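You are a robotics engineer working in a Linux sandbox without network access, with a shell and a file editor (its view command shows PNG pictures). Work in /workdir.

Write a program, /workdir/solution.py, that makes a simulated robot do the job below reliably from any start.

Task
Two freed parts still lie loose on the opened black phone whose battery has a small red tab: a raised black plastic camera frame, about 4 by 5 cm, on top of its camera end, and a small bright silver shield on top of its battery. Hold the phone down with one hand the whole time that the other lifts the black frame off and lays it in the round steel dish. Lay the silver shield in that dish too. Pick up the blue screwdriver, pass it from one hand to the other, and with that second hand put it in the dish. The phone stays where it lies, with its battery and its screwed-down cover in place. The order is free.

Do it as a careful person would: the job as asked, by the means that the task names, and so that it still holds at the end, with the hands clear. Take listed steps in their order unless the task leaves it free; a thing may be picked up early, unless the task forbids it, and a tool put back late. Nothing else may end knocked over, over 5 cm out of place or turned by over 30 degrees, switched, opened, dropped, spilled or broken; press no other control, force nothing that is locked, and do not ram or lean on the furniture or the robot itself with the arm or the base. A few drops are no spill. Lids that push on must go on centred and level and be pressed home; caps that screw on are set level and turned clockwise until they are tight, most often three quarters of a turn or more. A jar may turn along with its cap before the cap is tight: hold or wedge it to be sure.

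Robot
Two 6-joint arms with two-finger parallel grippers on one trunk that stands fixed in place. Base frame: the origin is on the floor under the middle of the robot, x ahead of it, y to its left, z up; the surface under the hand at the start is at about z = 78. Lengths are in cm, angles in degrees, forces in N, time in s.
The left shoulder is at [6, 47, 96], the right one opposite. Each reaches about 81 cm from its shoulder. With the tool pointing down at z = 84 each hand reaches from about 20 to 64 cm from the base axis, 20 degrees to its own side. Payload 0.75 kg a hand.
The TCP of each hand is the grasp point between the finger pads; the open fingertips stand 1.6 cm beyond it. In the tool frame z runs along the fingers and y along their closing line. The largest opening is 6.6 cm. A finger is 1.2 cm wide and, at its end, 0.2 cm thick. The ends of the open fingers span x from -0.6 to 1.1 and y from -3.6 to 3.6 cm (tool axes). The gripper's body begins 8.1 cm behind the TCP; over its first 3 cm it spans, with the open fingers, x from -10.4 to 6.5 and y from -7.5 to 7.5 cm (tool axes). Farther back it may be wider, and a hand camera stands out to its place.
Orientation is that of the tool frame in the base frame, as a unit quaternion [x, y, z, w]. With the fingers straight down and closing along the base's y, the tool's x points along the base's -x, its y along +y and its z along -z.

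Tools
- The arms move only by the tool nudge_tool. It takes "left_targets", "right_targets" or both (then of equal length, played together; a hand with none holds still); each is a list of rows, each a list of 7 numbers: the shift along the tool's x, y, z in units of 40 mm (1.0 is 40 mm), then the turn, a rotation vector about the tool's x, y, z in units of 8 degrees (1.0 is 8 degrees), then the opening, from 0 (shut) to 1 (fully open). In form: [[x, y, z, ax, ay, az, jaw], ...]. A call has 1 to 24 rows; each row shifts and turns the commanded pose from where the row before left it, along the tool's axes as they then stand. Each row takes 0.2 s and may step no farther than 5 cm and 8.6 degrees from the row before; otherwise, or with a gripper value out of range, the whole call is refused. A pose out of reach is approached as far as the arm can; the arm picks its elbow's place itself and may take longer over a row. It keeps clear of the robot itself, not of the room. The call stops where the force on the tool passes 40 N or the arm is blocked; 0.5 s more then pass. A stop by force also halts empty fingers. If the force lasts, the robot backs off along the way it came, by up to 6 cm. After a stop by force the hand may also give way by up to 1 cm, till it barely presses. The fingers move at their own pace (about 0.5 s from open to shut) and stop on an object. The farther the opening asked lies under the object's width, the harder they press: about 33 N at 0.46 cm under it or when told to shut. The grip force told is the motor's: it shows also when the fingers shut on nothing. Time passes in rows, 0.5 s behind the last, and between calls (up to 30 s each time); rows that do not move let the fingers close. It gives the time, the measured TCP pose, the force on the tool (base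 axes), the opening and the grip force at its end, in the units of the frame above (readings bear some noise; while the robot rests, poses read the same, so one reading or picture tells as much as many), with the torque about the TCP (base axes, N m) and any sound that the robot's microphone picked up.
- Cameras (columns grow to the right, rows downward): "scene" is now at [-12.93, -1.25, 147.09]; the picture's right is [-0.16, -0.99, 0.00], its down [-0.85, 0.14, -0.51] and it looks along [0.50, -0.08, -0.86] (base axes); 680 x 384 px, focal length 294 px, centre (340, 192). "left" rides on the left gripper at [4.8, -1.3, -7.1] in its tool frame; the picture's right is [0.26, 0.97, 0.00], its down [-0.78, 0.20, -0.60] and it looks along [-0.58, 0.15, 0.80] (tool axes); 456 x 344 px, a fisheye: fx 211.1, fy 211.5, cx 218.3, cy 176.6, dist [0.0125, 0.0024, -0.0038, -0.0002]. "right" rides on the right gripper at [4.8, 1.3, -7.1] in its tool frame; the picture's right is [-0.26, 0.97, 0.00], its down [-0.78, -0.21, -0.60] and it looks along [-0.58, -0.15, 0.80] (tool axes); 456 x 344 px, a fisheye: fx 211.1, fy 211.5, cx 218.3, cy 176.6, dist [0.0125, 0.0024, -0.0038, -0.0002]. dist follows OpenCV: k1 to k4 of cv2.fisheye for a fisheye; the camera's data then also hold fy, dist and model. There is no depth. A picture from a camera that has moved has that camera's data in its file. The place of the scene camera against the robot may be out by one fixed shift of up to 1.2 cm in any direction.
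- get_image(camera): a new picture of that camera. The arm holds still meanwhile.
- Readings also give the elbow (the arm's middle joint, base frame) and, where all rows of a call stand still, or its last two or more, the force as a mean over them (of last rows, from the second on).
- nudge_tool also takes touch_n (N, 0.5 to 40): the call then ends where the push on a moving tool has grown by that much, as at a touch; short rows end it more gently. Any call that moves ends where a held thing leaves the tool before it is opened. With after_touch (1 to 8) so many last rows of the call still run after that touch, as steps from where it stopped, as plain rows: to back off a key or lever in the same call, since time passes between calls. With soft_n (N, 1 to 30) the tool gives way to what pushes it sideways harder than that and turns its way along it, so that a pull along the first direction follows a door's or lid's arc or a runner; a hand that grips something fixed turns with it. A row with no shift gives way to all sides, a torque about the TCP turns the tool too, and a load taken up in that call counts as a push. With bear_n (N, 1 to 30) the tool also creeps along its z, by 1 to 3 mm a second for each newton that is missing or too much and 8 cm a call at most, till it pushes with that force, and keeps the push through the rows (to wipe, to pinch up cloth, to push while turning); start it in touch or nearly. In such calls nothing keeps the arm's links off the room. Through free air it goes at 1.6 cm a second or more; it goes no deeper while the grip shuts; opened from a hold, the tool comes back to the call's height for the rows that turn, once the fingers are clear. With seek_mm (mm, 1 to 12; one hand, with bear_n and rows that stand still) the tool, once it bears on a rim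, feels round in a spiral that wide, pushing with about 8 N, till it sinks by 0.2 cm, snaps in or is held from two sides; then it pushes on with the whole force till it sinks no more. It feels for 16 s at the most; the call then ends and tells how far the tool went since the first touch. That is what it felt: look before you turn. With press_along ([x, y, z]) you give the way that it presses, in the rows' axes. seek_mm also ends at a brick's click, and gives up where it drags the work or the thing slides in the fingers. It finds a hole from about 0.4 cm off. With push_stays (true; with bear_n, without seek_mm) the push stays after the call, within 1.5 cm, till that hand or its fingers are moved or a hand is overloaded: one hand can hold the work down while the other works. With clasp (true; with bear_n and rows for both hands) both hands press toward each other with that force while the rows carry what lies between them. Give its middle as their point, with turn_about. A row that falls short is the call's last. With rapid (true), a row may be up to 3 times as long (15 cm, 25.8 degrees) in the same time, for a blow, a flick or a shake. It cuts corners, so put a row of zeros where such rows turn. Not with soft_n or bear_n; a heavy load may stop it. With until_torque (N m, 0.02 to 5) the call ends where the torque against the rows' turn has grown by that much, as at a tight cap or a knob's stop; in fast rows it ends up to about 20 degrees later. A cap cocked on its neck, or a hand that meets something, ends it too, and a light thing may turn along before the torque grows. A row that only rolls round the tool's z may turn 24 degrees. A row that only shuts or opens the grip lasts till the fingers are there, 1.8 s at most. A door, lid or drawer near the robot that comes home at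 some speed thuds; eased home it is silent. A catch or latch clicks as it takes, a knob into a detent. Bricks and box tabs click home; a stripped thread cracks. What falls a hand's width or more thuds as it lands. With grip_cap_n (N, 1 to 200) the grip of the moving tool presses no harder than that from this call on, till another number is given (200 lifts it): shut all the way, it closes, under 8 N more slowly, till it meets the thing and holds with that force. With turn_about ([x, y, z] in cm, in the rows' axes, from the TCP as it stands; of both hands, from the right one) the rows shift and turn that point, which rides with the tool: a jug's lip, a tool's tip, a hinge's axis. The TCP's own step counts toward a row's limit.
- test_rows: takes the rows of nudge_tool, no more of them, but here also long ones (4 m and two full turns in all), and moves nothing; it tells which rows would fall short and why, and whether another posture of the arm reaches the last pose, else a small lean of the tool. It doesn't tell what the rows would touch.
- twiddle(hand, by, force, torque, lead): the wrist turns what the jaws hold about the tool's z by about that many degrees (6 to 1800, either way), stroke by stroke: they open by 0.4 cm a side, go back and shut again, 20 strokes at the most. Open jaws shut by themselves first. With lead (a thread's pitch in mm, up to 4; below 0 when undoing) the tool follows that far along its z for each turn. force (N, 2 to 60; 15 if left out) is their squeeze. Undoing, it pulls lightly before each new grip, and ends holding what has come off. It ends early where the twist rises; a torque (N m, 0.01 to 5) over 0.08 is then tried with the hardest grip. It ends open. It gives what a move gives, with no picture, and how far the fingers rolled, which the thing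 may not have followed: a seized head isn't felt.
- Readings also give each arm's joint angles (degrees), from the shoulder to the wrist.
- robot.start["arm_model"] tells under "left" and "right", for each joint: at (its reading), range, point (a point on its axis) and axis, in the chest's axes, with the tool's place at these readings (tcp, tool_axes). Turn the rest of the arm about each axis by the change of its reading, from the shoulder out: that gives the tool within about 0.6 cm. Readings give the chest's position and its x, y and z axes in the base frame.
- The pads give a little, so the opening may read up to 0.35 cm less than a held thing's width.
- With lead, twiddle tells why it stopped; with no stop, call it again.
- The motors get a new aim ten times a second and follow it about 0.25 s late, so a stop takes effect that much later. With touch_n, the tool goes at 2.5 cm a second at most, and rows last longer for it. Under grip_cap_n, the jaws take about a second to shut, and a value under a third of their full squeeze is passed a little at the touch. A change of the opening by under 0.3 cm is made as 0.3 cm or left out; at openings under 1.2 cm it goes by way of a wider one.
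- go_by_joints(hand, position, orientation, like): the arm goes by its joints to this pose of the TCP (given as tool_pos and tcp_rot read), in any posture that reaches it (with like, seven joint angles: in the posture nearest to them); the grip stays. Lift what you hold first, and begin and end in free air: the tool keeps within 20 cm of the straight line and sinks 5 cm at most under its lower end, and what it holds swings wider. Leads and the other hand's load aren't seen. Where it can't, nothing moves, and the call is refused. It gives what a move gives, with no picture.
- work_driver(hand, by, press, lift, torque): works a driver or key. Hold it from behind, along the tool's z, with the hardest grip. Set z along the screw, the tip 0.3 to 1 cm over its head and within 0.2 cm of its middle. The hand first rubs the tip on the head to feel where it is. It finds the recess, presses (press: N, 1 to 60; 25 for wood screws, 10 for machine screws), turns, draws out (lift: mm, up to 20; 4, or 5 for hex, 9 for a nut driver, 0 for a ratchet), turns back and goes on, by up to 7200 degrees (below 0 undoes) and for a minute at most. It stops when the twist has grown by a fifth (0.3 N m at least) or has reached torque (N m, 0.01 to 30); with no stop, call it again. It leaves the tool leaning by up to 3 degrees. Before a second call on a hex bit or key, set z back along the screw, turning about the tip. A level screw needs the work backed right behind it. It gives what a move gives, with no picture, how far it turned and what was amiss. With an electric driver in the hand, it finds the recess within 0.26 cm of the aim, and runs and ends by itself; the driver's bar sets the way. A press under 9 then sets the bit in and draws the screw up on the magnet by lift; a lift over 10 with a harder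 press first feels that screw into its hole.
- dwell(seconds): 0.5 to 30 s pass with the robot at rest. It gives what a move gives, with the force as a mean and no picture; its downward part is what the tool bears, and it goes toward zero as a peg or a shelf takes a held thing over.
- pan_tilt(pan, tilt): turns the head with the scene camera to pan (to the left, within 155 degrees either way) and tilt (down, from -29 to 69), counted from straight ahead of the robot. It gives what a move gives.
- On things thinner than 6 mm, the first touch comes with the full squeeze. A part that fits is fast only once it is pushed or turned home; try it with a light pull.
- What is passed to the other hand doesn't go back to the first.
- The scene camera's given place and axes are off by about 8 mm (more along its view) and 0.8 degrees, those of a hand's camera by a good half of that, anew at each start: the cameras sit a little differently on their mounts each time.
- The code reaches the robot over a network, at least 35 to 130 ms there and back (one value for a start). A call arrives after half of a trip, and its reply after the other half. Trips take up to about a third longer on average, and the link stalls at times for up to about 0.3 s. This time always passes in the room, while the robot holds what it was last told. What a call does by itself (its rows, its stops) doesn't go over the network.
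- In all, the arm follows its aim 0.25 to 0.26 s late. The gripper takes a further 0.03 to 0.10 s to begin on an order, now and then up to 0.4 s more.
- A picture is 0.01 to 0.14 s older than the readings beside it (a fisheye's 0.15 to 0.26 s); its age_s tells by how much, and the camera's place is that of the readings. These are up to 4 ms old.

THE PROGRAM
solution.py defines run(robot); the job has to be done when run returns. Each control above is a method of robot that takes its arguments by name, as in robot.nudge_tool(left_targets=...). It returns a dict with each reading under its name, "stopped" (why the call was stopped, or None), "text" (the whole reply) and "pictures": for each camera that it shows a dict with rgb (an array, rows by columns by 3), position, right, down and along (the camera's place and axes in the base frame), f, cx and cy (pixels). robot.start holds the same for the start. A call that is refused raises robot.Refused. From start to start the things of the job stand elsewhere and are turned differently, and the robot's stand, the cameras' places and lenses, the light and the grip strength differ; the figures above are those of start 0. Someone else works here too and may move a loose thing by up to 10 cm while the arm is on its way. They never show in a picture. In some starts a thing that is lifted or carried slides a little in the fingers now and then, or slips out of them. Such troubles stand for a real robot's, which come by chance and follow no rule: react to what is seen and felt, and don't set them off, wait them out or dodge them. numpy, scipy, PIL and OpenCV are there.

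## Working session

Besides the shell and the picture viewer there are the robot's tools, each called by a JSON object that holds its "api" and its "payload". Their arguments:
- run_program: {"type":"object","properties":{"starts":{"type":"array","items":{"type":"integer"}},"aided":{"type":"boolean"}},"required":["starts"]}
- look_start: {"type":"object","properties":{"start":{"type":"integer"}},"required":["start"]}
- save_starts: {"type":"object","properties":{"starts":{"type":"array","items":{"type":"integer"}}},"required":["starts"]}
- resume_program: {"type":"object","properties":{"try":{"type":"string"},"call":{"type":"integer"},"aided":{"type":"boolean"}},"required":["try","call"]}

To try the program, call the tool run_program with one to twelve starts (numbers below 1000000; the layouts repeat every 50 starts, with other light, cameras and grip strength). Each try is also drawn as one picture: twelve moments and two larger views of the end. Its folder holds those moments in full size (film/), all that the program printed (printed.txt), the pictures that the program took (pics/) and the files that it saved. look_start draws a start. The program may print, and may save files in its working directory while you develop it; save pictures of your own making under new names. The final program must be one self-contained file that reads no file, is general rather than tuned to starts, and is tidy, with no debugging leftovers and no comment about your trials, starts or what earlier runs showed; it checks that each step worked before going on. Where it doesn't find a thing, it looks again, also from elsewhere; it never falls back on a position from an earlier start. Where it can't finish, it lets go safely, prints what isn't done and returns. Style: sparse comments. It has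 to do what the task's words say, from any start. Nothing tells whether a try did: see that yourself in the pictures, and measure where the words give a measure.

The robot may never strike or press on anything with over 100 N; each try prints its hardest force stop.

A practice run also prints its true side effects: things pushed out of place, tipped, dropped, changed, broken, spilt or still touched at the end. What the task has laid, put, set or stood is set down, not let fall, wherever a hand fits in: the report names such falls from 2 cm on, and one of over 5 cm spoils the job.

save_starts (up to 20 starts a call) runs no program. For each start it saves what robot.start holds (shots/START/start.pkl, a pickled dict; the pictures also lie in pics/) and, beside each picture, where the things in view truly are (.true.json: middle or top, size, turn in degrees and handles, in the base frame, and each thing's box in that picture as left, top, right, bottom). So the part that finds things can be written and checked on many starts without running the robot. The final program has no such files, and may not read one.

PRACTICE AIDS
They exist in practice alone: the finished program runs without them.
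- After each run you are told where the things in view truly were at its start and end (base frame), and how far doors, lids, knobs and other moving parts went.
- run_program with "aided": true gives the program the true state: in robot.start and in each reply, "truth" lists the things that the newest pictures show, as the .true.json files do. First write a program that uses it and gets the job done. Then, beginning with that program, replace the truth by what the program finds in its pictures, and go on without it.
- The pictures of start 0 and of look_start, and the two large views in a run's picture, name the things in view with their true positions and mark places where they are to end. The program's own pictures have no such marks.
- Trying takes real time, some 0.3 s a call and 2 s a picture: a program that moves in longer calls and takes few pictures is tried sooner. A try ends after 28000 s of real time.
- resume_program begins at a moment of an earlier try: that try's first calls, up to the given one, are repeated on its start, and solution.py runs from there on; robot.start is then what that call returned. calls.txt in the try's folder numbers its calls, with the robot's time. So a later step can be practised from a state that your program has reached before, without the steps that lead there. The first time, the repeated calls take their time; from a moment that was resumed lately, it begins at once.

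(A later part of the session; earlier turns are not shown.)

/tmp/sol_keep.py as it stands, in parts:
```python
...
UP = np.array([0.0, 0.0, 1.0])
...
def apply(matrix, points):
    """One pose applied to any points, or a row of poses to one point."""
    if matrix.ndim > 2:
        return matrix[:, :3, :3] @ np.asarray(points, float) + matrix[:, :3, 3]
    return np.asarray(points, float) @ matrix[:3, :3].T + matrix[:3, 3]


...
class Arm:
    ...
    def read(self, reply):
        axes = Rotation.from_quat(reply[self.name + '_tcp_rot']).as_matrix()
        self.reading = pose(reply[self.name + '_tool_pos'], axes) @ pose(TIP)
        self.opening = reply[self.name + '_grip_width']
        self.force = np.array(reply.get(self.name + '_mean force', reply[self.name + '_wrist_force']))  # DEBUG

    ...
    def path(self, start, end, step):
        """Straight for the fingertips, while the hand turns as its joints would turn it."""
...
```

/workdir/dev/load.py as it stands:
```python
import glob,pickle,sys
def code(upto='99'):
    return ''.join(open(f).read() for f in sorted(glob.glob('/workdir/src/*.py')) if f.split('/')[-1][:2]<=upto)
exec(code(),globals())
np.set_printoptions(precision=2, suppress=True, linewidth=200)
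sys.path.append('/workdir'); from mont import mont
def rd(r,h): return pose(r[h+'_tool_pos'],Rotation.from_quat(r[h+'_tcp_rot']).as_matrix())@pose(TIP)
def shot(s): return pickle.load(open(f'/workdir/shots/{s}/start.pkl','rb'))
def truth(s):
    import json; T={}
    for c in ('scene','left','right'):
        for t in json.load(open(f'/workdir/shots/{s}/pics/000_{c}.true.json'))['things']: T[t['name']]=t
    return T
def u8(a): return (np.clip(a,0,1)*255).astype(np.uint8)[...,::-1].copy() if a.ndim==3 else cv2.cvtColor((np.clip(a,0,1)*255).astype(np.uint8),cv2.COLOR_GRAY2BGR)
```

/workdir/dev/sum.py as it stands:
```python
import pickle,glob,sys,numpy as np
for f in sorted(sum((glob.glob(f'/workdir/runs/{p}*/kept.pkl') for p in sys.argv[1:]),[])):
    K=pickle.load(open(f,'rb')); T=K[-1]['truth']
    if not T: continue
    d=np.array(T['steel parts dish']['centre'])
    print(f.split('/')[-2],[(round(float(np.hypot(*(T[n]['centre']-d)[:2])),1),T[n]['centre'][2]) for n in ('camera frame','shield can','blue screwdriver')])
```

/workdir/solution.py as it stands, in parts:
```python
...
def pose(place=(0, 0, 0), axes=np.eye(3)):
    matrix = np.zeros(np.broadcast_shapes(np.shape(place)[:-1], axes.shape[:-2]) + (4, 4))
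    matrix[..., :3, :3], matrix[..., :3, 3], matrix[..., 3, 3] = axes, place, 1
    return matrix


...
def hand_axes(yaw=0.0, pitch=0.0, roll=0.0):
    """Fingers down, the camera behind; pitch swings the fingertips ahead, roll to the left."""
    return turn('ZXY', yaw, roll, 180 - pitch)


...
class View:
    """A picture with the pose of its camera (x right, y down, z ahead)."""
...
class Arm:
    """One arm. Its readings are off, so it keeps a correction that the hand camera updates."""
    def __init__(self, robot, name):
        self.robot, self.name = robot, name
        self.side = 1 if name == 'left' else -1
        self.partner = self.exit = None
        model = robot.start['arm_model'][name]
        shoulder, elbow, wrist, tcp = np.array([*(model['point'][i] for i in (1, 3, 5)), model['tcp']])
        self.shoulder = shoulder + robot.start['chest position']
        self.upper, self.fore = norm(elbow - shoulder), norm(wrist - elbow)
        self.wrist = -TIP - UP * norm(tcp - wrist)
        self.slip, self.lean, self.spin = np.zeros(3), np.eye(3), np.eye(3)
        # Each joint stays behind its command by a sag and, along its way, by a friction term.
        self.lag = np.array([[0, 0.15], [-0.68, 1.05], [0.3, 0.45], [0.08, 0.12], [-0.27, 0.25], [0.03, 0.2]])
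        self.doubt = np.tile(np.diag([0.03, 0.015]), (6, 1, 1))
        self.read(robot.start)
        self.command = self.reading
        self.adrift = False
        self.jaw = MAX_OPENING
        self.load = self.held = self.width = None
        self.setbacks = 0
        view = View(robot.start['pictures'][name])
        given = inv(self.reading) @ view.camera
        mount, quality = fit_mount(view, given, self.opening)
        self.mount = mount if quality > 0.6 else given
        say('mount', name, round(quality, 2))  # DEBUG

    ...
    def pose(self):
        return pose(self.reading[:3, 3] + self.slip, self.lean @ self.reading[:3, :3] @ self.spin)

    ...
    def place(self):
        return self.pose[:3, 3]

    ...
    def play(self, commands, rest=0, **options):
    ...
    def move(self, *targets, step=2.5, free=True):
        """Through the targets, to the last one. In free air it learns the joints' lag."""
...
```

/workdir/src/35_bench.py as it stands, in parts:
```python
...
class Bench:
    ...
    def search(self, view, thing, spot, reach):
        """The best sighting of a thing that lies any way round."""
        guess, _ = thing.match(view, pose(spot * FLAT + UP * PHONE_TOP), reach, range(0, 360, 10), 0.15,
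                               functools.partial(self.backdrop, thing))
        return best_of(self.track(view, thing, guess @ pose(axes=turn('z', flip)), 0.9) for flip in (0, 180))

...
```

```bash
cd /workdir && export OMP_NUM_THREADS=1; python3 dev/sum.py 031 | cut -c1-120; cat > dev/slips.py <<'E'
import glob,re,sys
for f in sorted(sum((glob.glob(f'/workdir/runs/{p}*/log.txt') for p in sys.argv[2:]),[])):
    L=open(f).read().split('\n'); name=sys.argv[1]
    for i,l in enumerate(L):
        if re.search(r' grasp \w+ .*'+name,l):
            g=re.search(r'grasp (\w+) .*x=(.*?), yaw=(.*?), pitch=(.*?), width=(.*?),',l)
            if not g: continue
            out=f"{f.split('/')[-2]:12s} {g[1][0]} x{g[2]} yaw{g[3]} p{g[4]} "; press=[];moves=0;shut=False
            for m in L[i+1:]:
                if ' press ' in m and not shut: press.append(re.search(r'\[(.*?)\] F \[(.*?)\]',m).groups())
                if re.search(r'jaw \w+ 0 ',m) and not shut: shut=True; out+=f"presses {len(press)} z {press[-1][0].split()[2]} Fz {press[-1][1].split()[2]} w {m.split()[-1]} "; continue
                if shut and ' move ' in m: moves+=1; out+=m.split(' w ')[1].split()[0]+' '
                if 'TROUBLE' in m: out+='  <<< '+m[12:50]+' '+(re.search(r'row \d+',prev) or [''])[0]; break
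                if shut and ' jaw ' in m: break
                prev=m
            print(out)
E
python3 dev/slips.py shield 031 029 028
```

```text
031_start10 [(3.0, 78.6), (3.7, 78.5), (0.6, 78.9)]
031_start17 [(2.6, 78.6), (4.9, 78.9), (1.6, 79.3)]
031_start18 [(2.6, 78.6), (3.0, 78.5), (2.4, 78.9)]
031_start20 [(2.8, 78.6), (3.5, 78.5), (1.3, 79.4)]
031_start21 [(1.1, 78.6), (3.5, 78.5), (1.8, 79.3)]
031_start22 [(2.4, 78.6), (1.1, 78.9), (0.7, 79.5)]
031_start23 [(2.9, 78.6), (2.5, 78.5), (1.8, 78.9)]
031_start24 [(1.8, 78.6), (3.0, 78.5), (1.8, 79.4)]
031_start25 [(2.3, 78.6), (3.1, 78.5), (1.9, 79.3)]
031_start26 [(2.4, 78.6), (3.3, 78.5), (2.5, 79.0)]
031_start27 [(1.3, 78.6), (2.4, 78.9), (1.1, 79.3)]
031_start28 [(2.4, 78.6), (3.5, 78.5), (1.1, 79.3)]
028_start1   l x0 yaw0 p0 presses 1 z -0.15 Fz 15.3 w 1.78 1.75 1.75 1.75 1.75 1.75 
028_start12  r x0 yaw0 p10 presses 1 z -0.06 Fz 10.3 w 1.77 1.76   <<< the silver shield slipped out of the r row 17
028_start3   l x0 yaw0 p0 presses 1 z -0.05 Fz 10.5 w 1.76 1.76   <<< the silver shield slipped out of the l row 17
028_start5   l x0 yaw0 p5 presses 1 z -0.05 Fz 13.3 w 1.77 1.77 1.77 1.77 1.77 1.77 
028_start6   l x0 yaw0 p10 presses 2 z -0.09 Fz 10.7 w 1.75 1.75   <<< the silver shield slipped out of the l row 13
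028_start9   l x0 yaw0 p5 presses 1 z -0.05 Fz 5.5 w 1.77 1.77   <<< the silver shield slipped out of the l row 17
029_start10  r x0 yaw0 p10 presses 1 z -0.02 Fz 6.3 w 1.75   <<< the silver shield slipped out of the r row 8
029_start10  r x0 yaw0 p10 presses 2 z -0.06 Fz 11. w 1.75 1.75 1.75   <<< the silver shield slipped out of the r row 7
029_start11  r x0 yaw0 p10 presses 1 z -0.04 Fz 8.4 w 1.75 1.75 1.75 1.75 1.75 1.75 
029_start13  l x0 yaw0 p0 presses 1 z -0.03 Fz 10.2 w 1.76 1.76 1.76 1.76 1.76 1.76 
029_start14  r x0 yaw90 p20 presses 1 z -0.07 Fz 8.1 w 3.56 3.56 3.56 3.56 3.56 3.56 
029_start15  r x0 yaw0 p35 presses 1 z 0.04 Fz 7.4 w 1.77 1.77 1.77 1.77 1.77 1.77 
029_start16  l x0 yaw0 p5 presses 1 z -0.06 Fz 7.8 w 1.77 1.77 1.77 1.77 1.77 1.77 
029_start19  r x0 yaw0 p20 presses 1 z 0.01 Fz 7.2 w 1.77 1.77 1.77 1.77 1.77 1.77 1.77 
029_start2   r x0 yaw0 p25 presses 1 z 0.08 Fz 6.3 w 1.76 1.76   <<< the silver shield slipped out of the r row 6
029_start2   r x0 yaw180 p15 presses 1 z -0.07 Fz 7.2 w 1.76 1.76   <<< the silver shield slipped out of the r row 15
029_start31  r x0 yaw0 p15 presses 1 z -0.03 Fz 7.7 w 1.77 1.77   <<< the silver shield slipped out of the r row 16
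029_start35  r x0 yaw180 p25 presses 1 z -0.01 Fz 7.8 w 1.78 1.78   <<< the silver shield slipped out of the r row 14
029_start4   r x0 yaw180 p30 presses 1 z 0.06 Fz 8.4 w 1.76 1.76 1.76 1.76 1.76 1.76 
029_start7   l x0 yaw0 p10 presses 1 z -0.09 Fz 9.8 w 1.75 1.75   <<< the silver shield slipped out of the l row 12
029_start7   l x0 yaw180 p15 presses 1 z 0.1 Fz 9.3 w 1.78 1.78   <<< the silver shield slipped out of the l row 9
031_start10  r x0 yaw0 p15 presses 1 z -0.06 Fz 7.8 w 1.75 1.75 1.75 1.75 1.75 1.75 
031_start17  l x0 yaw0 p0 presses 2 z -0.12 Fz 10.6 w 1.77 1.75   <<< the silver shield slipped out of the l row 16
031_start18  l x0 yaw0 p10 presses 2 z -0.08 Fz 10.2 w 1.76 1.76   <<< the silver shield slipped out of the l row 14
031_start20  l x0 yaw0 p0 presses 1 z -0.06 Fz 11.3 w 1.76 1.76 1.76 1.76 1.76 1.76 
031_start21  r x0 yaw0 p35 presses 1 z 0.05 Fz 7.7 w 1.75 1.75 1.75 1.75 1.75 1.75 
031_start22  l x0 yaw0 p5 presses 1 z -0.04 Fz 12.3 w 1.77 1.76   <<< the silver shield slipped out of the l row 17
031_start23  l x0 yaw0 p0 presses 1 z -0.05 Fz 9.1 w 1.76 1.76 1.76 1.76 1.76 1.76 
031_start24  l x0 yaw0 p0 presses 2 z -0.08 Fz 11.5 w 1.77 1.77 1.77 1.77 1.77 1.77 
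031_start25  l x0 yaw0 p5 presses 1 z -0.1 Fz 9. w 1.75 1.75   <<< the silver shield slipped out of the l row 6
031_start25  l x0 yaw180 p10 presses 1 z 0.45 Fz 11.3 w 1.79 1.79 1.79 1.79 1.79 1.79 
031_start26  l x0 yaw0 p0 presses 1 z -0.09 Fz 7.7 w 1.75 1.75 1.75 1.75 1.75 1.75 
031_start27  r x0 yaw0 p30 presses 1 z 0.03 Fz 8.4 w 1.77 1.77   <<< the silver shield slipped out of the r row 9
031_start27  r x0 yaw0 p40 presses 2 z -0.03 Fz 11.9 w 1.75 1.75   <<< the silver shield slipped out of the r row 9
031_start27  l x0 yaw180 p40   <<< the silver shield is no longer where i 
031_start27  l x-0.7 yaw0 p40 presses 1 z 0.63 Fz 10.7 w 1.73   <<< the silver shield slipped out of the l row 5
031_start27  l x0 yaw180 p40 presses 1 z 0.39 Fz 7.4 w 1.75   <<< the silver shield slipped out of the l row 4
031_start27  l x0 yaw180 p35 presses 1 z 0.32 Fz 7.7 w 1.75   <<< the silver shield slipped out of the l row 5
031_start27  l x-0.7 yaw180 p35 presses 1 z 0.03 Fz 7.5 w 1.77 1.77   <<< the silver shield slipped out of the l row 7
031_start28  l x0 yaw0 p5 presses 1 z -0.03 Fz 13.1 w 1.75 1.75   <<< the silver shield slipped out of the l row 9
031_start28  r x0 yaw180 p40 presses 1 z -0.03 Fz 8.2 w 1.77 1.77   <<< the silver shield slipped out of the r row 15
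```

```bash
cd /workdir && export OMP_NUM_THREADS=1; for n in frame screwdriver; do python3 dev/slips.py $n 031 029 028 | grep -c . ; python3 dev/slips.py $n 031 029 028 | grep '<<<' | cut -c1-150; done; grep -c . /dev/null; grep -h "slipped" runs/0{28,29,31}*/printed.txt | sort | uniq -c; grep -B3 -A12 "TROUBLE the silver" runs/031_start18/log.txt | cut -c1-200
```

```text
36
028_start6   l x0 yaw0 p10 presses 1 z -0.1 Fz 6.5 w 3.93 3.93 3.93 3.93   <<< the black frame slipped out of the lef row 4
028_start9   l x0 yaw0 p10 presses 1 z -0.06 Fz 7.4 w 3.94   <<< the black frame slipped out of the lef row 10
029_start19  r x1 yaw0 p15 presses 1 z -0.01 Fz 9.5 w 3.84   <<< the black frame slipped out of the rig row 10
029_start19  r x1 yaw0 p20 presses 1 z -0.05 Fz 7.4 w 4.11   <<< the black frame slipped out of the rig 
029_start35  r x0 yaw0 p30 presses 1 z -0. Fz 7.5 w 3.96 3.96   <<< the black frame slipped out of the rig row 7
44
029_start35  r x2.35 yaw0 p0 presses 1 z 0.41 Fz 12.3 w 0.84   <<< the blue screwdriver slipped out of th row 9
029_start4   l x2.35 yaw0 p25 presses 4 z -1.15 Fz 9.9 w 0.86 0.86   <<< the hands cannot meet 
031_start17  r x2.35 yaw0 p0 presses 1 z -0.24 Fz 11.3 w 0.83   <<< the blue screwdriver slipped out of th row 7
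031_start17  r x2.35 yaw0 p0 presses 2 z -0.28 Fz 10.1 w 0.83   <<< the blue screwdriver slipped out of th row 10
031_start20  r x2.35 yaw0 p0   <<< the blue screwdriver is no longer wher 
0
      2 Trouble: the black frame slipped out of the left hand.
      3 Trouble: the black frame slipped out of the right hand.
      3 Trouble: the blue screwdriver slipped out of the right hand.
     14 Trouble: the silver shield slipped out of the left hand.
     10 Trouble: the silver shield slipped out of the right hand.
 79 move left to [35.19  5.06 84.68] off [-0.05 -0.   -0.16] 0.3 F [-1.49  2.83 -9.15] w 1.76 effort 0.06
 79 lay 1.4 [-39  35  15] [ 2.29  2.   79.21] [-41.02  65.24  48.85  25.02  32.81 -14.11]
 80    [call 80] nudge_tool stopped in row 14 (left hand): the held thing left the tool; the commanded pose is now the measured one
 80 TROUBLE the silver shield slipped out of the left hand
 82 jaw left 6.6 6.59
 83 move left to [57.81  8.55 85.  ] off [-0.17 -0.1  -0.16] 0.4 F [ 22.71 -17.36  -3.42] w 6.59 effort 0.06
 85 pic 18 left
 85 dish quality 0.88 0.9 dz -0.28 [ 0.17 -0.27 -0.09]
 85 fix left slip [-0.14 -0.05 -0.3 ] dish [57.44  5.1  82.3 ]
 85 track silver shield [59.58  7.07 78.25] 137 up [0. 0.] score 3.52 ERR [ 0.24 -0.23 -0.25] yaw 182 (tilt 0)
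 85 track silver shield [59.58  7.07 78.25] -43 up [0. 0.] score 3.52 ERR [ 0.24 -0.23 -0.25] yaw 1 (tilt 0)
 86 move left to [ 28.  30. 100.] off [-0.12  0.1   0.58] 1.4 F [10.85 -7.54  3.39] w 6.59 effort 0.02
 88 pic 19 scene
 88 survey driver [ 27.1  -13.99  78.7 ] 5.367447376251221 ERR [-1.35  1.5   0.2 ] yaw 179 (tilt 1)
 89 jaw right 6.6 6.59
 90 move right to [ 27.64 -13.15  85.  ] off [ 0.22 -0.14 -0.48] 0.5 F [ -7.48 -12.81   0.52] w 6.59 effort 0.0
```

```bash
cd /workdir && cp solution.py /tmp/sol_keep.py && sed -n '72,82p' runs/031_start18/calls.txt && cat > dev/x1.py <<'E'
import numpy as np
from scipy.spatial.transform import Rotation as Ro
MODE=%r
def run(robot):
    S=[robot.start]
    def sh(tag,r):
        S[0]=r
        t=[t for t in r.get('truth') or [] if t['name']=='shield can']
        R=Ro.from_quat(r['left_tcp_rot']).as_matrix()
        rel=[(R.T@(np.array(x['centre'])-r['left_tool_pos'])).round(2) for x in t]
        print(tag,r['time'],r['left_tool_pos'],r['left_grip_width'],r['left_grasp_force'],r['stopped'],rel,[x['tilt'] for x in t])
    def look(tag):
        robot.dwell(seconds=0.5); r=robot.get_image(camera='left'); sh(tag,{**S[0],**r})
    def go(d,rot,n,**k):
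        R=Ro.from_quat(S[0]['left_tcp_rot']).as_matrix(); rows=[]
        for i in range(n):
            rows.append([*(R.T@np.array(d)/n/4),*(np.array(rot)/n/8),0]); R=R@Ro.from_rotvec(np.array(rot)/n,True).as_matrix()
        sh('go',robot.nudge_tool(left_targets=rows,**k))
    look('start')
    if MODE=='still':
        for i in range(4): robot.dwell(seconds=5); look('w')
        for i in range(6):
            go((4,0,0.2),(0,0,0),8); look('l')
        for i in range(3):
            go((0,0,0),(0,10,0),4); look('r')
        for i in range(3):
            go((-20,0,0),(0,0,0),8); look('f');go((20,0,0),(0,0,0),8); look('f')
E
python3 -c "
open('/workdir/solution.py','w').write(open('/workdir/dev/x1.py').read()%'still')"
```

```text
72 122.8 s nudge_tool
73 124.1 s nudge_tool
74 125.3 s nudge_tool
75 126.5 s dwell
76 126.6 s get_image
77 128.8 s nudge_tool
78 130.3 s nudge_tool
79 132.9 s nudge_tool
80 137.1 s nudge_tool
81 138.7 s dwell
82 140.5 s nudge_tool
```

{"api": "resume_program", "payload": {"try": "031_start18", "call": 79, "aided": true}}

```text
start 18: the program ran to its end; ended at 210 s after 59 calls; force stops 0; side effects: steel shield is still touched; picture: runs/032_start18/film.png
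truly, at the start (base frame, cm): opened phone middle [36.0, 5.0, 78.4], turned -90.0 degrees; camera frame middle [40.9, 4.5, 78.9], turned -90.0 degrees; steel parts dish middle [57.8, 4.8, 80.1], turned -80.0 degrees; shield can middle [34.5, 5.0, 78.8], turned -90.0 degrees; blue screwdriver middle [27.5, -15.0, 78.5], turned 52.0 degrees; phone battery middle [35.1, 5.0, 78.5], turned -90.0 degrees; board cover middle [41.1, 5.0, 78.6], turned -90.0 degrees; small plastic cup middle [70.5, -16.0, 80.0], turned -90.0 degrees
truly, at the end (base frame, cm): opened phone middle [36.2, 4.5, 78.4], turned -91.0 degrees; camera frame middle [55.5, 6.4, 78.6], turned -131.0 degrees; steel parts dish middle [57.7, 4.8, 80.1], turned -80.0 degrees; shield can middle [50.5, 5.4, 87.6], turned -92.0 degrees; blue screwdriver middle [27.5, -15.0, 78.5], turned 52.0 degrees; board cover middle [41.3, 4.4, 78.6], turned -91.0 degrees; phone screw middle [39.9, 7.6, 78.6], turned -91.0 degrees; phone screw middle [39.8, 1.4, 78.6], turned -91.0 degrees; phone battery middle [35.3, 4.5, 78.5], turned -91.0 degrees; usb plug middle [71.1, 15.0, 79.1], turned -90.0 degrees; charger switch middle [74.8, 15.0, 82.0], turned to -9.0 degrees (shut -9.0, open 9.0); customer's board middle [75.0, 1.0, 78.1], turned -90.0 degrees; bench charger middle [77.1, 15.0, 79.8], turned -90.0 degrees; customer's battery middle [75.0, -8.5, 78.2], turned -84.0 degrees; small plastic cup middle [70.5, -16.0, 80.0], turned -90.0 degrees; cracked screen glass middle [90.5, 2.0, 78.2], turned -98.0 degrees
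truly, parts that move: charger switch turns from -9 (shut) to 9 (open) degrees: -9 at the start, -9 to -9 on the way, -9 at the end; phone power button slides from 0 (shut) to 1 (open) mm: -0 at the start, -0 to -0 on the way, -0 at the end
, -0.35,  0.9 ])] [1]
w 132.9 [35.26, 5.14, 86.17] 1.76 6.3 None [array([ 0.48, -0.45,  0.81])] [1]
w 132.9 [35.26, 5.14, 86.17] 1.76 6.3 None [array([ 0.45, -0.45,  0.61])] [1]
go 164.1 [39.35, 4.65, 88.52] 1.76 6.1 None [array([ 0.74, -0.11,  1.51])] [2]
l 164.1 [39.35, 4.65, 88.52] 1.76 6.1 None [array([ 0.72, -0.11,  1.42])] [2]
go 167.6 [43.4, 4.7, 88.68] 1.76 5.6 None [array([ 0.78, -0.06,  1.46])] [2]
l 167.6 [43.4, 4.7, 88.68] 1.76 5.6 None [array([ 0.78, -0.16,  1.47])] [2]
go 171.1 [47.47, 4.43, 88.8] 1.76 6.3 None [array([ 0.85, -0.09,  1.47])] [2]
l 171.1 [47.47, 4.43, 88.8] 1.76 6.3 None [array([ 0.75, -0.09,  1.49])] [2]
go 174.6 [51.48, 4.3, 89.05] 1.76 6.8 None [array([ 0.87, -0.06,  1.52])] [2]
l 174.6 [51.48, 4.3, 89.05] 1.76 6.8 None [array([ 0.77, -0.06,  1.54])] [2]
go 176.9 [51.93, 4.52, 89.08] 1.76 5.9 None [array([ 0.83, -0.07,  1.56])] [2]
l 176.9 [51.93, 4.52, 89.08] 1.76 5.9 None [array([ 0.83, -0.07,  1.56])] [2]
go 179.0 [52.02, 4.56, 89.05] 1.76 6.1 None [array([ 0.91, -0.02,  1.51])] [2]
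l 179.0 [52.02, 4.56, 89.05] 1.76 6.1 None [array([ 0.91, -0.02,  1.51])] [2]
go 181.7 [51.81, 4.73, 88.9] 1.76 6.0 None [array([0.86, 0.01, 1.48])] [2]
r 181.7 [51.81, 4.73, 88.9] 1.76 6.0 None [array([0.86, 0.01, 1.48])] [2]
go 184.4 [51.64, 4.94, 88.7] 1.76 5.9 None [array([0.86, 0.  , 1.5 ])] [3]
r 184.4 [51.64, 4.94, 88.7] 1.76 5.9 None [array([0.87, 0.01, 1.59])] [3]
go 187.2 [51.14, 5.34, 87.73] 1.76 5.3 None [array([ 0.89, -0.02,  1.55])] [5]
r 187.2 [51.14, 5.34, 87.73] 1.76 5.3 None [array([ 0.89, -0.02,  1.55])] [5]
go 190.8 [31.37, 5.57, 87.16] 1.76 6.4 None [array([ 0.81, -0.16,  1.49])] [4]
f 190.8 [31.37, 5.57, 87.16] 1.76 6.4 None [array([ 0.81, -0.06,  1.39])] [4]
go 194.3 [51.07, 5.48, 88.83] 1.76 5.5 None [array([ 0.84, -0.03,  1.55])] [4]
f 194.3 [51.07, 5.48, 88.83] 1.76 5.5 None [array([ 0.74, -0.03,  1.56])] [4]
go 197.8 [31.19, 5.7, 87.56] 1.76 5.7 None [array([ 0.73, -0.08,  1.5 ])] [4]
f 197.8 [31.19, 5.7, 87.56] 1.76 5.7 None [array([ 0.83, -0.09,  1.49])] [4]
go 201.3 [51.03, 5.43, 88.84] 1.76 6.3 None [array([0.8 , 0.02, 1.56])] [4]
f 201.3 [51.03, 5.43, 88.84] 1.76 6.3 None [array([ 0.78, -0.09,  1.47])] [4]
go 204.9 [31.34, 5.7, 87.55] 1.76 6.0 None [array([ 0.78, -0.09,  1.48])] [5]
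f 204.9 [31.34, 5.7, 87.55] 1.76 6.0 None [array([ 0.79, -0.09,  1.58])] [5]
go 208.5 [51.12, 5.5, 89.19] 1.76 5.9 None [array([ 0.88, -0.06,  1.51])] [4]
f 208.5 [51.12, 5.5, 89.19] 1.76 5.9 None [array([ 0.78, -0.05,  1.52])] [4]
```

```bash
cd /workdir && export OMP_NUM_THREADS=1; python3 dev/slips.py shield 020 021 022 023 024 025 026 027 | cut -c1-150; for r in 021 022 023 024 025 026 027; do grep -ho "'silver shield', SHIELD_SHAPE.*" runs/$r*/solution.py | sort | uniq -c; done; grep -A3 -B1 " lay " runs/031_start18/log.txt | head -12 | cut -c1-200
```

```text
022_start8   l x0.7 yaw0 p0   <<< the black frame slipped out of the lef 
022_start8   l x0.7 yaw0 p0 presses 1 z -0.05 Fz 10.6 w 1.75 1.75   <<< the silver shield slipped out of the l row 12
022_start8   l x0 yaw270 p30 presses 1 z 0.45 Fz 11.6 w 3.58   <<< the silver shield slipped out of the l row 5
022_start8   l x0 yaw270 p30 presses 1 z 0.48 Fz 10.5 w 3.55   <<< the silver shield slipped out of the l row 5
022_start8   l x0 yaw270 p25 presses 2 z 0.14 Fz 10.6 w 3.55 3.55   <<< the silver shield slipped out of the l row 6
022_start8   l x-0.7 yaw0 p30   <<< the silver shield is no longer where i 
022_start8   l x-0.7 yaw0 p30   <<< the silver shield is no longer where i 
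022_start8   l x-0.7 yaw0 p30   <<< the silver shield is no longer where i 
023_start0   l x0 yaw0 p5 presses 1 z -0.09 Fz 9. w 1.77 1.77 1.77 1.77 1.77 1.77 
023_start12  r x0 yaw0 p10 presses 2 z -0.06 Fz 12.3 w 1.78 1.77 1.77 1.77 1.77   <<< the silver shield slipped out of the r row 8
023_start12  l x0 yaw180 p30 presses 1 z 0.19 Fz 5.9 w 0.0 
023_start6   l x0 yaw0 p0 presses 1 z -0.08 Fz 7.2 w 1.78   <<< the silver shield slipped out of the l row 7
023_start6   l x0 yaw0 p0 presses 2 z -0.06 Fz 8.4 w 1.75   <<< the silver shield slipped out of the l row 7
023_start6   l x0 yaw180 p0 presses 2 z -0.09 Fz 10.5 w 1.75 1.75   <<< the silver shield slipped out of the l row 14
023_start6   r x0 yaw90 p45   <<< the silver shield is no longer where i 
023_start6   r x0 yaw90 p45   <<< the silver shield is no longer where i 
023_start6   r x0 yaw90 p45   <<< the silver shield is no longer where i 
023_start6   r x0 yaw90 p45   <<< the silver shield is no longer where i 
023_start6   r x0 yaw90 p45   <<< the silver shield is no longer where i 
023_start6   r x0 yaw90 p45   <<< the silver shield is no longer where i 
023_start6   r x0 yaw90 p45   <<< the silver shield is no longer where i 
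023_start8   l x0 yaw0 p5 presses 2 z -0.06 Fz 15. w 1.75 1.75 1.75 1.75 1.75 1.75 
026_start6   l x0 yaw0 p5 presses 1 z -0.09 Fz 8.5 w 1.78 1.78 1.78 1.78 1.78 1.78 
026_start6   l x0 yaw0 p5 presses 2 z -0.05 Fz 12.3 w 1.72 1.72 1.72 1.72 1.72 1.72 
026_start6   l x0 yaw0 p5 presses 2 z -0.06 Fz 11.3 w 1.91 
026_start6   l x0 yaw0 p5 presses 1 z -0.04 Fz 8.1 w 1.75 1.75 1.75 1.75 1.75 1.75 
026_start6   l x0 yaw0 p5 presses 2 z -0.05 Fz 11.8 w 1.72 1.72 1.72 
026_start6   l x0 yaw180 p5 presses 2 z -0.05 Fz 7.2 w 1.78 1.78 1.78 1.78 
026_start6   l x0 yaw0 p5 presses 1 z -0.03 Fz 14.3 w 1.72 1.72 1.72 
026_start6   l x0 yaw270 p5 presses 1 z -0.03 Fz 9.2 w 4.19 
026_start6   l x0 yaw0 p5 presses 1 z -0.06 Fz 7.9 w 1.75 1.75 1.75 1.75 1.75 1.75 
026_start6   l x0 yaw0 p5 presses 1 z -0.05 Fz 7.6 w 1.72 1.72 1.72 1.72 1.72 1.72 
026_start6   l x0 yaw0 p5 presses 2 z -0.07 Fz 10.6 w 1.75 1.75 1.75 1.75 1.75 1.75 
026_start6   l x0 yaw0 p5 presses 2 z -0.07 Fz 8.4 w 1.72 1.72 1.72 1.72 1.72 1.72 
026_start6   l x0 yaw0 p5 presses 1 z -0.07 Fz 6.2 w 1.78 1.78 1.78 1.78 1.78 1.78 
026_start6   l x0.7 yaw0 p0 presses 1 z -0.06 Fz 6.2 w 1.75 1.75 1.75 1.75 1.75 1.75 
026_start6   l x0 yaw0 p10 presses 1 z -0.02 Fz 9.6 w 1.72 1.72 
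026_start8   l x0 yaw0 p5 presses 1 z -0.05 Fz 9.1 w 1.75 1.75 1.75 1.75 1.75 1.75 
026_start8   l x0 yaw0 p5 presses 1 z -0.04 Fz 11.9 w 1.73 1.73 1.73 1.73 1.73 1.73 
026_start8   l x0 yaw0 p5 presses 1 z -0.04 Fz 13. w 1.77 1.77 1.77 1.77 1.77 1.77 
026_start8   l x0 yaw0 p0 presses 1 z -0.06 Fz 11.3 w 1.75 1.75 1.75 1.75 1.75 1.75 
026_start8   l x0 yaw0 p0 presses 1 z -0.06 Fz 12. w 1.7 1.7 1.7 1.7 1.7 1.7 
026_start8   l x0 yaw180 p10 presses 2 z -0.06 Fz 15.7 w 1.75 1.75 1.75 1.75 1.75 1.75 
026_start8   l x0 yaw180 p10 presses 1 z -0.05 Fz 12.2 w 1.73 1.73 1.73 1.73 1.73 1.73 
026_start8   l x0 yaw180 p10 presses 1 z -0.04 Fz 10.2 w 1.77 1.77 1.77 1.77 1.77 1.77 
026_start8   l x0 yaw180 p5 presses 1 z -0.01 Fz 8.8 w 1.75 1.75 1.75 1.75 1.75 1.75 
026_start8   l x0 yaw180 p5 presses 1 z -0.01 Fz 9.1 w 1.7 1.7 1.7 1.7 1.7 1.7 
026_start8   l x0 yaw180 p5 presses 1 z -0.05 Fz 11.4 w 1.75 1.75 1.75 1.75 1.75 1.75 
026_start8   l x0 yaw180 p5 presses 2 z -0.06 Fz 11.4 w 1.73 1.73 1.73 1.73 1.73 1.73 
026_start8   l x0 yaw180 p5 presses 1 z -0.02 Fz 9.1 w 1.77 1.77 1.77 1.77 1.77 1.77 
026_start8   l x0 yaw180 p5 presses 1 z -0.01 Fz 14.9 w 1.75 1.75 1.75 1.75 1.75 1.75 
026_start8   l x0 yaw180 p5 presses 1 z 0.01 Fz 7.5 w 1.7 1.7 1.7 1.7 1.7 1.7 
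      1 'silver shield', SHIELD_SHAPE, 0.1, 5, 1.6
      4 'silver shield', SHIELD_SHAPE, 0.1, 5, 1.6
      2 'silver shield', SHIELD_SHAPE, 0.1, 5, 1.6
     12 'silver shield', SHIELD_SHAPE, 0.1, 5, 1.6
 40 move left to [41.54  4.77 84.61] off [-0.17  0.07 -0.65] 0.6 F [-1.84  2.91 -8.77] w 3.94 effort 0.19
 40 lay 1.3 [-39  30   0] [-1.55  1.26 79.54] [-39.15  61.41  53.07  -0.    35.52   0.  ]
 41 move left to [56.2   6.14 84.91] off [-0.2   0.01 -0.17] 0.4 F [ 4.7  -4.1   5.24] w 3.94 effort 0.08
 43 pic 9 left
 43 dish quality 0.87 1.0 dz -0.21 [ 0.31 -0.54 -0.17]
 43 fix left slip [-0.09 -0.12 -0.26] dish [57.43  5.01 82.3 ]
 43 lay 1.3 [-39  30   0] [-1.55  1.27 79.54] [-39.24  61.38  53.13   0.    35.49  -0.  ]
 44 move left to [56.12  6.08 81.91] off [-0.24 -0.21 -0.03] 0.4 F [ 5.02 -3.86  5.35] w 3.94 effort 0.05
 46 pic 10 left
 46 dish quality 0.89 0.88 dz 0.09 [ 0.09  0.24 -0.05]
--
 79 move left to [35.19  5.06 84.68] off [-0.05 -0.   -0.16] 0.3 F [-1.49  2.83 -9.15] w 1.76 effort 0.06
```

```bash
cd /workdir && cat > dev/x2.py <<'E'
import pickle
def say(*a): pass
def keep(*a): pass
SQ=%r
def run(robot):
    class F: start=pickle.load(open('/workdir/shots/18/start.pkl','rb')) if False else START
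    L,R=Arm(F,'left'),Arm(F,'right');L.partner,R.partner=R,L
    for a in (L,R): a.robot=robot;a.read(robot.start);a.command=a.reading
    L.jaw=0;L.adrift=False
    home=L.pose
    if SQ!=6: L.play([],2,grip_cap_n=SQ)
    far=pose((59.5,7.3,84.7),hand_axes(-39,35,15))
    for i in range(10):
        try: L.move(far if i%%2==0 else home)
        except Trouble as t: print('carry',i,t); break
        print('carry',i,'ok',L.opening,L.place.round(1))
E
cat > dev/mkx.py <<'E'
import pickle,sys,glob,numpy as np
S=pickle.load(open('/workdir/shots/18/start.pkl','rb'))
S={k:v for k,v in S.items() if k not in('pictures','text','truth')}
src=''.join(open(f).read() for f in sorted(glob.glob('/workdir/src/*.py')))
a=src.index("        view = View(robot.start['pictures'][name])"); b=src.index("        say('mount'")
src=src[:a]+"        quality=0\n"+src[b:]
open('/workdir/solution.py','w').write(src+'\nSTART='+repr(S)+'\n'+open('/workdir/dev/x2.py').read()%int(sys.argv[1]))
E
python3 dev/mkx.py 6; grep -c array solution.py; tail -22 solution.py | head -3 | cut -c1-200
```

```text
33


def run(robot):
```

{"api": "resume_program", "payload": {"try": "031_start18", "call": 79, "aided": true}}

```text
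start 18: the program ran to its end; ended at 137 s after 1 calls; force stops 0; side effects: none; picture: runs/033_start18/film.png
truly, at the start (base frame, cm): opened phone middle [36.0, 5.0, 78.4], turned -90.0 degrees; camera frame middle [40.9, 4.5, 78.9], turned -90.0 degrees; steel parts dish middle [57.8, 4.8, 80.1], turned -80.0 degrees; shield can middle [34.5, 5.0, 78.8], turned -90.0 degrees; blue screwdriver middle [27.5, -15.0, 78.5], turned 52.0 degrees; phone battery middle [35.1, 5.0, 78.5], turned -90.0 degrees; board cover middle [41.1, 5.0, 78.6], turned -90.0 degrees; small plastic cup middle [70.5, -16.0, 80.0], turned -90.0 degrees
truly, at the end (base frame, cm): opened phone middle [36.2, 4.5, 78.4], turned -91.0 degrees; camera frame middle [55.5, 6.4, 78.6], turned -131.0 degrees; steel parts dish middle [57.7, 4.8, 80.1], turned -80.0 degrees; shield can middle [58.4, 6.6, 78.8], turned -164.0 degrees; blue screwdriver middle [27.5, -15.0, 78.5], turned 52.0 degrees; usb plug middle [71.1, 15.0, 79.1], turned -90.0 degrees; charger switch middle [74.8, 15.0, 82.0], turned to -9.0 degrees (shut -9.0, open 9.0); customer's board middle [75.0, 1.0, 78.1], turned -90.0 degrees; board cover middle [41.3, 4.4, 78.6], turned -91.0 degrees; bench charger middle [77.1, 15.0, 79.8], turned -90.0 degrees; customer's battery middle [75.0, -8.5, 78.2], turned -84.0 degrees; phone battery middle [35.3, 4.5, 78.5], turned -91.0 degrees; small plastic cup middle [70.5, -16.0, 80.0], turned -90.0 degrees; cracked screen glass middle [90.5, 2.0, 78.2], turned -98.0 degrees; empty pouch middle [77.2, 38.1, 79.5], turned -77.0 degrees; display box middle [87.2, 31.7, 83.1], turned -159.0 degrees
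truly, parts that move: charger switch turns from -9 (shut) to 9 (open) degrees: -9 at the start, -9 to -9 on the way, -9 at the end
carry 0 stopped in row 12 (left hand): the held thing left the tool; the commanded pose is now the measured one
```

```bash
cd /workdir && python3 dev/mkx.py 20
```

```text
(no output)
```

{"api": "resume_program", "payload": {"try": "031_start18", "call": 79, "aided": true}}

```text
start 18: the program ran to its end; ended at 137 s after 2 calls; force stops 0; side effects: none; picture: runs/034_start18/film.png
truly, at the start (base frame, cm): opened phone middle [36.0, 5.0, 78.4], turned -90.0 degrees; camera frame middle [40.9, 4.5, 78.9], turned -90.0 degrees; steel parts dish middle [57.8, 4.8, 80.1], turned -80.0 degrees; shield can middle [34.5, 5.0, 78.8], turned -90.0 degrees; blue screwdriver middle [27.5, -15.0, 78.5], turned 52.0 degrees; phone battery middle [35.1, 5.0, 78.5], turned -90.0 degrees; board cover middle [41.1, 5.0, 78.6], turned -90.0 degrees; small plastic cup middle [70.5, -16.0, 80.0], turned -90.0 degrees
truly, at the end (base frame, cm): opened phone middle [36.2, 4.5, 78.4], turned -91.0 degrees; camera frame middle [55.5, 6.4, 78.6], turned -130.0 degrees; steel parts dish middle [57.7, 4.8, 80.1], turned -80.0 degrees; shield can middle [59.5, 6.0, 78.7], turned 137.0 degrees; blue screwdriver middle [27.5, -15.0, 78.5], turned 52.0 degrees; usb plug middle [71.1, 15.0, 79.1], turned -90.0 degrees; charger switch middle [74.8, 15.0, 82.0], turned to -9.0 degrees (shut -9.0, open 9.0); customer's board middle [75.0, 1.0, 78.1], turned -90.0 degrees; board cover middle [41.3, 4.4, 78.6], turned -91.0 degrees; bench charger middle [77.1, 15.0, 79.8], turned -90.0 degrees; customer's battery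 middle [75.0, -8.5, 78.2], turned -84.0 degrees; phone battery middle [35.3, 4.5, 78.5], turned -91.0 degrees; small plastic cup middle [70.5, -16.0, 80.0], turned -90.0 degrees; cracked screen glass middle [90.5, 2.0, 78.2], turned -98.0 degrees; empty pouch middle [77.2, 38.1, 79.5], turned -77.0 degrees; sponge middle [77.0, -25.5, 79.6]
truly, parts that move: charger switch turns from -9 (shut) to 9 (open) degrees: -9 at the start, -9 to -9 on the way, -9 at the end
carry 0 stopped in row 12 (left hand): the held thing left the tool; the commanded pose is now the measured one
```

```bash
cd /workdir && cat > dev/x2.py <<'E'
SQ=%r
def say(*a): pass
def keep(*a): pass
def run(robot):
    class F: start=START
    L,R=Arm(F,'left'),Arm(F,'right');L.partner,R.partner=R,L
    for a in (L,R): a.robot=robot;a.read(robot.start);a.command=a.reading
    L.jaw=0;L.adrift=False
    home=L.pose
    far=pose((59.5,7.3,84.7),hand_axes(-39,35,15))
    P=L.path(home,far,2.5); print(len(P))
    for i,p in enumerate(P):
        try: L.move(p)
        except Trouble as t: print('step',i,t,L.place.round(1)); break
        r=robot.get_image(camera='left')
        t=[t for t in r.get('truth') or [] if t['name']=='shield can']
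        print('step',i,L.opening,L.place.round(1),[(apply(inv(L.pose),x['centre']).round(2),x['centre'][2],x['tilt']) for x in t])
E
python3 dev/mkx.py 6
```

```text
(no output)
```

{"api": "resume_program", "payload": {"try": "031_start18", "call": 79, "aided": true}}

```text
start 18: the program ran to its end; ended at 148 s after 19 calls; force stops 0; side effects: none; picture: runs/035_start18/film.png
truly, at the start (base frame, cm): opened phone middle [36.0, 5.0, 78.4], turned -90.0 degrees; camera frame middle [40.9, 4.5, 78.9], turned -90.0 degrees; steel parts dish middle [57.8, 4.8, 80.1], turned -80.0 degrees; shield can middle [34.5, 5.0, 78.8], turned -90.0 degrees; blue screwdriver middle [27.5, -15.0, 78.5], turned 52.0 degrees; phone battery middle [35.1, 5.0, 78.5], turned -90.0 degrees; board cover middle [41.1, 5.0, 78.6], turned -90.0 degrees; small plastic cup middle [70.5, -16.0, 80.0], turned -90.0 degrees
truly, at the end (base frame, cm): opened phone middle [36.2, 4.5, 78.4], turned -91.0 degrees; camera frame middle [55.5, 6.4, 78.6], turned -131.0 degrees; steel parts dish middle [57.7, 4.8, 80.1], turned -80.0 degrees; shield can middle [59.2, 8.6, 78.5], turned -106.0 degrees; blue screwdriver middle [27.5, -15.0, 78.5], turned 52.0 degrees; usb plug middle [71.1, 15.0, 79.1], turned -90.0 degrees; charger switch middle [74.8, 15.0, 82.0], turned to -9.0 degrees (shut -9.0, open 9.0); customer's board middle [75.0, 1.0, 78.1], turned -90.0 degrees; board cover middle [41.3, 4.4, 78.6], turned -91.0 degrees; bench charger middle [77.1, 15.0, 79.8], turned -90.0 degrees; customer's battery middle [75.0, -8.5, 78.2], turned -84.0 degrees; phone battery middle [35.3, 4.5, 78.5], turned -91.0 degrees; small plastic cup middle [70.5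, -16.0, 80.0], turned -90.0 degrees; cracked screen glass middle [90.5, 2.0, 78.2], turned -98.0 degrees; empty pouch middle [77.2, 38.1, 79.5], turned -77.0 degrees; display box middle [87.2, 31.7, 83.1], turned -159.0 degrees
truly, parts that move: charger switch turns from -9 (shut) to 9 (open) degrees: -9 at the start, -9 to -9 on the way, -9 at the end; phone power button slides from 0 (shut) to 1 (open) mm: -0 at the start, -0 to -0 on the way, -0 at the end
10
step 0 1.76 [37.9  5.  85.3] [(array([ 0.46, -0.12, -0.18]), 85.4, 3)]
step 1 1.76 [40.3  5.4 85.7] [(array([ 0.44, -0.15, -0.07]), 85.7, 6)]
step 2 1.76 [42.7  5.5 85.8] [(array([ 0.5 , -0.14, -0.15]), 85.8, 9)]
step 3 1.76 [45.   5.8 85.5] [(array([ 0.46, -0.11, -0.13]), 85.5, 11)]
step 4 1.76 [47.4  5.9 85.3] [(array([ 0.51, -0.12, -0.07]), 85.2, 14)]
step 5 1.76 [49.8  6.3 85.1] [(array([ 0.45, -0.1 , -0.07]), 85.0, 17)]
step 6 1.76 [52.1  6.5 84.9] [(array([ 0.46, -0.15, -0.06]), 84.7, 20)]
step 7 1.76 [54.7  6.7 84.8] [(array([ 0.46, -0.14, -0.05]), 84.6, 23)]
step 8 1.76 [57.   6.9 84.9] [(array([ 0.42, -0.13, -0.09]), 84.7, 26)]
step 9 stopped in row 4 (left hand): the held thing left the tool; the commanded pose is now the measured one [59.6  7.  84.9]
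```

```bash
cd /workdir && cat > dev/x2.py <<'E'
SQ=%r
def say(*a): pass
def keep(*a): pass
def run(robot):
    class F: start=START
    L,R=Arm(F,'left'),Arm(F,'right');L.partner,R.partner=R,L
    for a in (L,R): a.robot=robot;a.read(robot.start);a.command=a.reading
    L.jaw=0;L.adrift=False
    for i,ax in enumerate([(-39,25,10),(-39,35,15),(-39,45,25),(-39,55,-20),(-39,0,0)]):
        try: L.move(pose((45,6,86),hand_axes(*ax)))
        except Trouble as t: print('step',i,t,L.place.round(1)); break
        r=robot.get_image(camera='left')
        t=[t for t in r.get('truth') or [] if t['name']=='shield can']
        print('step',i,L.opening,L.place.round(1),[(apply(inv(L.pose),x['centre']).round(2),x['centre'][2],x['tilt']) for x in t])
E
python3 dev/mkx.py 6
```

```text
(no output)
```

{"api": "resume_program", "payload": {"try": "031_start18", "call": 79, "aided": true}}

```text
start 18: the program ran to its end; ended at 138 s after 3 calls; force stops 0; side effects: steel shield was dropped, not set down; picture: runs/036_start18/film.png
truly, at the start (base frame, cm): opened phone middle [36.0, 5.0, 78.4], turned -90.0 degrees; camera frame middle [40.9, 4.5, 78.9], turned -90.0 degrees; steel parts dish middle [57.8, 4.8, 80.1], turned -80.0 degrees; shield can middle [34.5, 5.0, 78.8], turned -90.0 degrees; blue screwdriver middle [27.5, -15.0, 78.5], turned 52.0 degrees; phone battery middle [35.1, 5.0, 78.5], turned -90.0 degrees; board cover middle [41.1, 5.0, 78.6], turned -90.0 degrees; small plastic cup middle [70.5, -16.0, 80.0], turned -90.0 degrees
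truly, at the end (base frame, cm): opened phone middle [36.2, 4.5, 78.4], turned -91.0 degrees; camera frame middle [55.5, 6.4, 78.6], turned -131.0 degrees; steel parts dish middle [57.7, 4.8, 80.1], turned -80.0 degrees; shield can middle [46.9, 5.2, 78.1], turned -167.0 degrees; blue screwdriver middle [27.5, -15.0, 78.5], turned 52.0 degrees; phone screw middle [41.5, 7.5, 78.6], turned -91.0 degrees; board cover middle [41.3, 4.4, 78.6], turned -91.0 degrees; phone screw middle [39.9, 7.6, 78.6], turned -91.0 degrees; phone power button middle [37.4, 0.8, 78.4], slid to -0.0 (shut 0.0, open 0.1); phone battery middle [35.3, 4.5, 78.5], turned -91.0 degrees; usb plug middle [71.1, 15.0, 79.1], turned -90.0 degrees; charger switch middle [74.8, 15.0, 82.0], turned to -9.0 degrees (shut -9.0, open 9.0); customer's board middle [75.0, 1.0, 78.1], turned -90.0 degrees; bench charger middle [77.1, 15.0, 79.8], turned -90.0 degrees; small plastic cup middle [70.5, -16.0, 80.0], turned -90.0 degrees; customer's battery middle [75.0, -8.5, 78.2], turned -84.0 degrees
truly, parts that move: charger switch turns from -9 (shut) to 9 (open) degrees: -9 at the start, -9 to -9 on the way, -9 at the end; phone power button slides from 0 (shut) to 1 (open) mm: -0 at the start, -0 to -0 on the way, -0 at the end
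step 0 1.76 [45.2  5.5 88. ] [(array([ 0.33, -0.1 , -0.14]), 88.0, 20)]
step 1 stopped in row 6 (left hand): the held thing left the tool; the commanded pose is now the measured one [45.1  5.7 87.6]
```

```bash
cd /workdir && export OMP_NUM_THREADS=1; cat > dev/tilts.py <<'E'
exec(open('/workdir/dev/load.py').read())
import re
rows=[]
for f in sorted(sum((glob.glob(f'/workdir/runs/{p}*/log.txt') for p in sys.argv[2:]),[])):
    Ls=open(f).read().split('\n'); name=sys.argv[1]
    for i,l in enumerate(Ls):
        g=re.search(r'grasp (\w+) .*'+name+r'.*x=(.*?), yaw=(.*?), pitch=(.*?), width=(.*?),',l)
        if not g: continue
        lay=None;res='ok';moves=0
        for m in Ls[i+1:]:
            a=re.search(r' lay \S+ \[(.*?)\]',m)
            if a and lay is None: lay=list(map(int,a[1].split()))
            if lay and ' move ' in m: moves+=1
            r=re.search(r'row \d+',m)
            if r: row=r[0]
            if 'TROUBLE' in m: res=f'SLIP move{moves} {row}' if 'slipped' in m else 'other'; break
            if lay and ' jaw ' in m: break
        if lay is None: continue
        n=hand_axes(*lay)@hand_axes(0,int(g[4])).T@UP
        rows.append((np.degrees(np.arccos(n[2])),f.split('/')[-2],g[1][0],int(g[3]),int(g[4]),lay,res))
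for r in sorted(rows): print('%.0f'%r[0],*r[1:])
E
python3 dev/tilts.py shield 028 029 031 023 022
```

```text
Traceback (most recent call last):
  File "/workdir/dev/tilts.py", line 16, in <module>
    if 'TROUBLE' in m: res=f'SLIP move{moves} {row}' if 'slipped' in m else 'other'; break
                                               ^^^
NameError: name 'row' is not defined. Did you mean: 'rows'?
```

```bash
cd /workdir && export OMP_NUM_THREADS=1; sed -i "s/lay=None;res='ok';moves=0/lay=None;res='ok';moves=0;row=''/" dev/tilts.py; python3 dev/tilts.py shield 028 029 031 023 022; echo; python3 dev/tilts.py frame 028 029 031 | awk '{print $1,$NF}' | tr '\n' ';'
```

```text
0 029_start4 r 180 30 [29, 30, 0] ok
0 029_start14 r 90 20 [41, 20, 0] ok
10 029_start15 r 0 35 [60, 25, 0] ok
10 029_start19 r 0 20 [30, 30, 0] ok
10 031_start21 r 0 35 [38, 25, 0] ok
10 031_start27 l 180 35 [-43, 45, 0] SLIP move0 row 7
15 031_start28 r 180 40 [42, 40, -15] SLIP move0 row 15
16 031_start27 r 0 40 [27, 45, 15] SLIP move0 row 9
18 029_start2 r 0 25 [39, 35, 15] SLIP move0 row 6
20 022_start8 l 270 25 [-25, 45, 0] SLIP move0 row 6
20 023_start12 r 0 10 [33, 30, 0] SLIP move3 row 8
21 029_start35 r 180 25 [39, 40, -15] SLIP move0 row 14
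21 031_start27 r 0 30 [27, 45, 15] SLIP move0 row 9
25 029_start31 r 0 15 [48, 35, -15] SLIP move0 row 16
29 031_start18 l 0 10 [-39, 35, 15] SLIP move0 row 14
30 028_start6 l 0 10 [-28, 40, 0] SLIP move0 row 13
31 029_start2 r 180 15 [69, 25, -30] SLIP move0 row 15
31 031_start10 r 0 15 [18, 25, 30] ok
31 029_start10 r 0 10 [8, 20, 30] SLIP move1 row 7
31 029_start11 r 0 10 [78, 20, -30] ok
31 031_start23 l 0 0 [0, 10, -30] ok
33 023_start8 l 0 5 [4, 20, -30] ok
33 028_start12 r 0 10 [78, 25, -30] SLIP move0 row 17
33 028_start5 l 0 5 [-89, 20, 30] ok
33 029_start7 l 180 15 [-29, 45, 15] SLIP move0 row 9
33 031_start25 l 180 10 [-53, 40, 15] ok
36 023_start0 l 0 5 [-4, 25, -30] ok
36 031_start17 l 0 0 [-81, 20, 30] SLIP move0 row 16
36 031_start20 l 0 0 [-5, 20, -30] ok
36 028_start9 l 0 5 [-82, 25, 30] SLIP move0 row 17
38 031_start22 l 0 5 [-61, 40, 15] SLIP move0 row 17
38 029_start7 l 0 10 [-29, 45, 15] SLIP move0 row 12
38 031_start24 l 0 0 [19, 25, -30] ok
38 031_start25 l 0 5 [-73, 30, 30] SLIP move0 row 6
38 031_start26 l 0 0 [-12, 25, -30] ok
41 028_start3 l 0 0 [-77, 30, 30] SLIP move0 row 17
42 023_start6 l 180 0 [-48, 40, -15] SLIP move0 row 14
42 029_start13 l 0 0 [-43, 40, -15] ok
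42 029_start16 l 0 5 [-30, 45, 15] ok
42 028_start1 l 0 0 [-37, 40, 15] ok
42 031_start28 l 0 5 [-13, 45, -15] SLIP move0 row 9
45 022_start8 l 0 0 [-25, 45, 0] SLIP move0 row 12

0 ok;5 ok;10 ok;10 7;10 ok;15 ok;15 ok;15 ok;15 ok;15 ok;20 ok;20 ok;20 ok;25 ok;25 4;25 ok;30 ok;30 ok;nan ok;20 ok;25 ok;30 ok;30 ok;30 ok;30 ok;30 ok;35 ok;35 ok;35 ok;35 ok;nan ok;/workdir/dev/tilts.py:20: RuntimeWarning: invalid value encountered in arccos
  rows.append((np.degrees(np.arccos(n[2])),f.split('/')[-2],g[1][0],int(g[3]),int(g[4]),lay,res))
```

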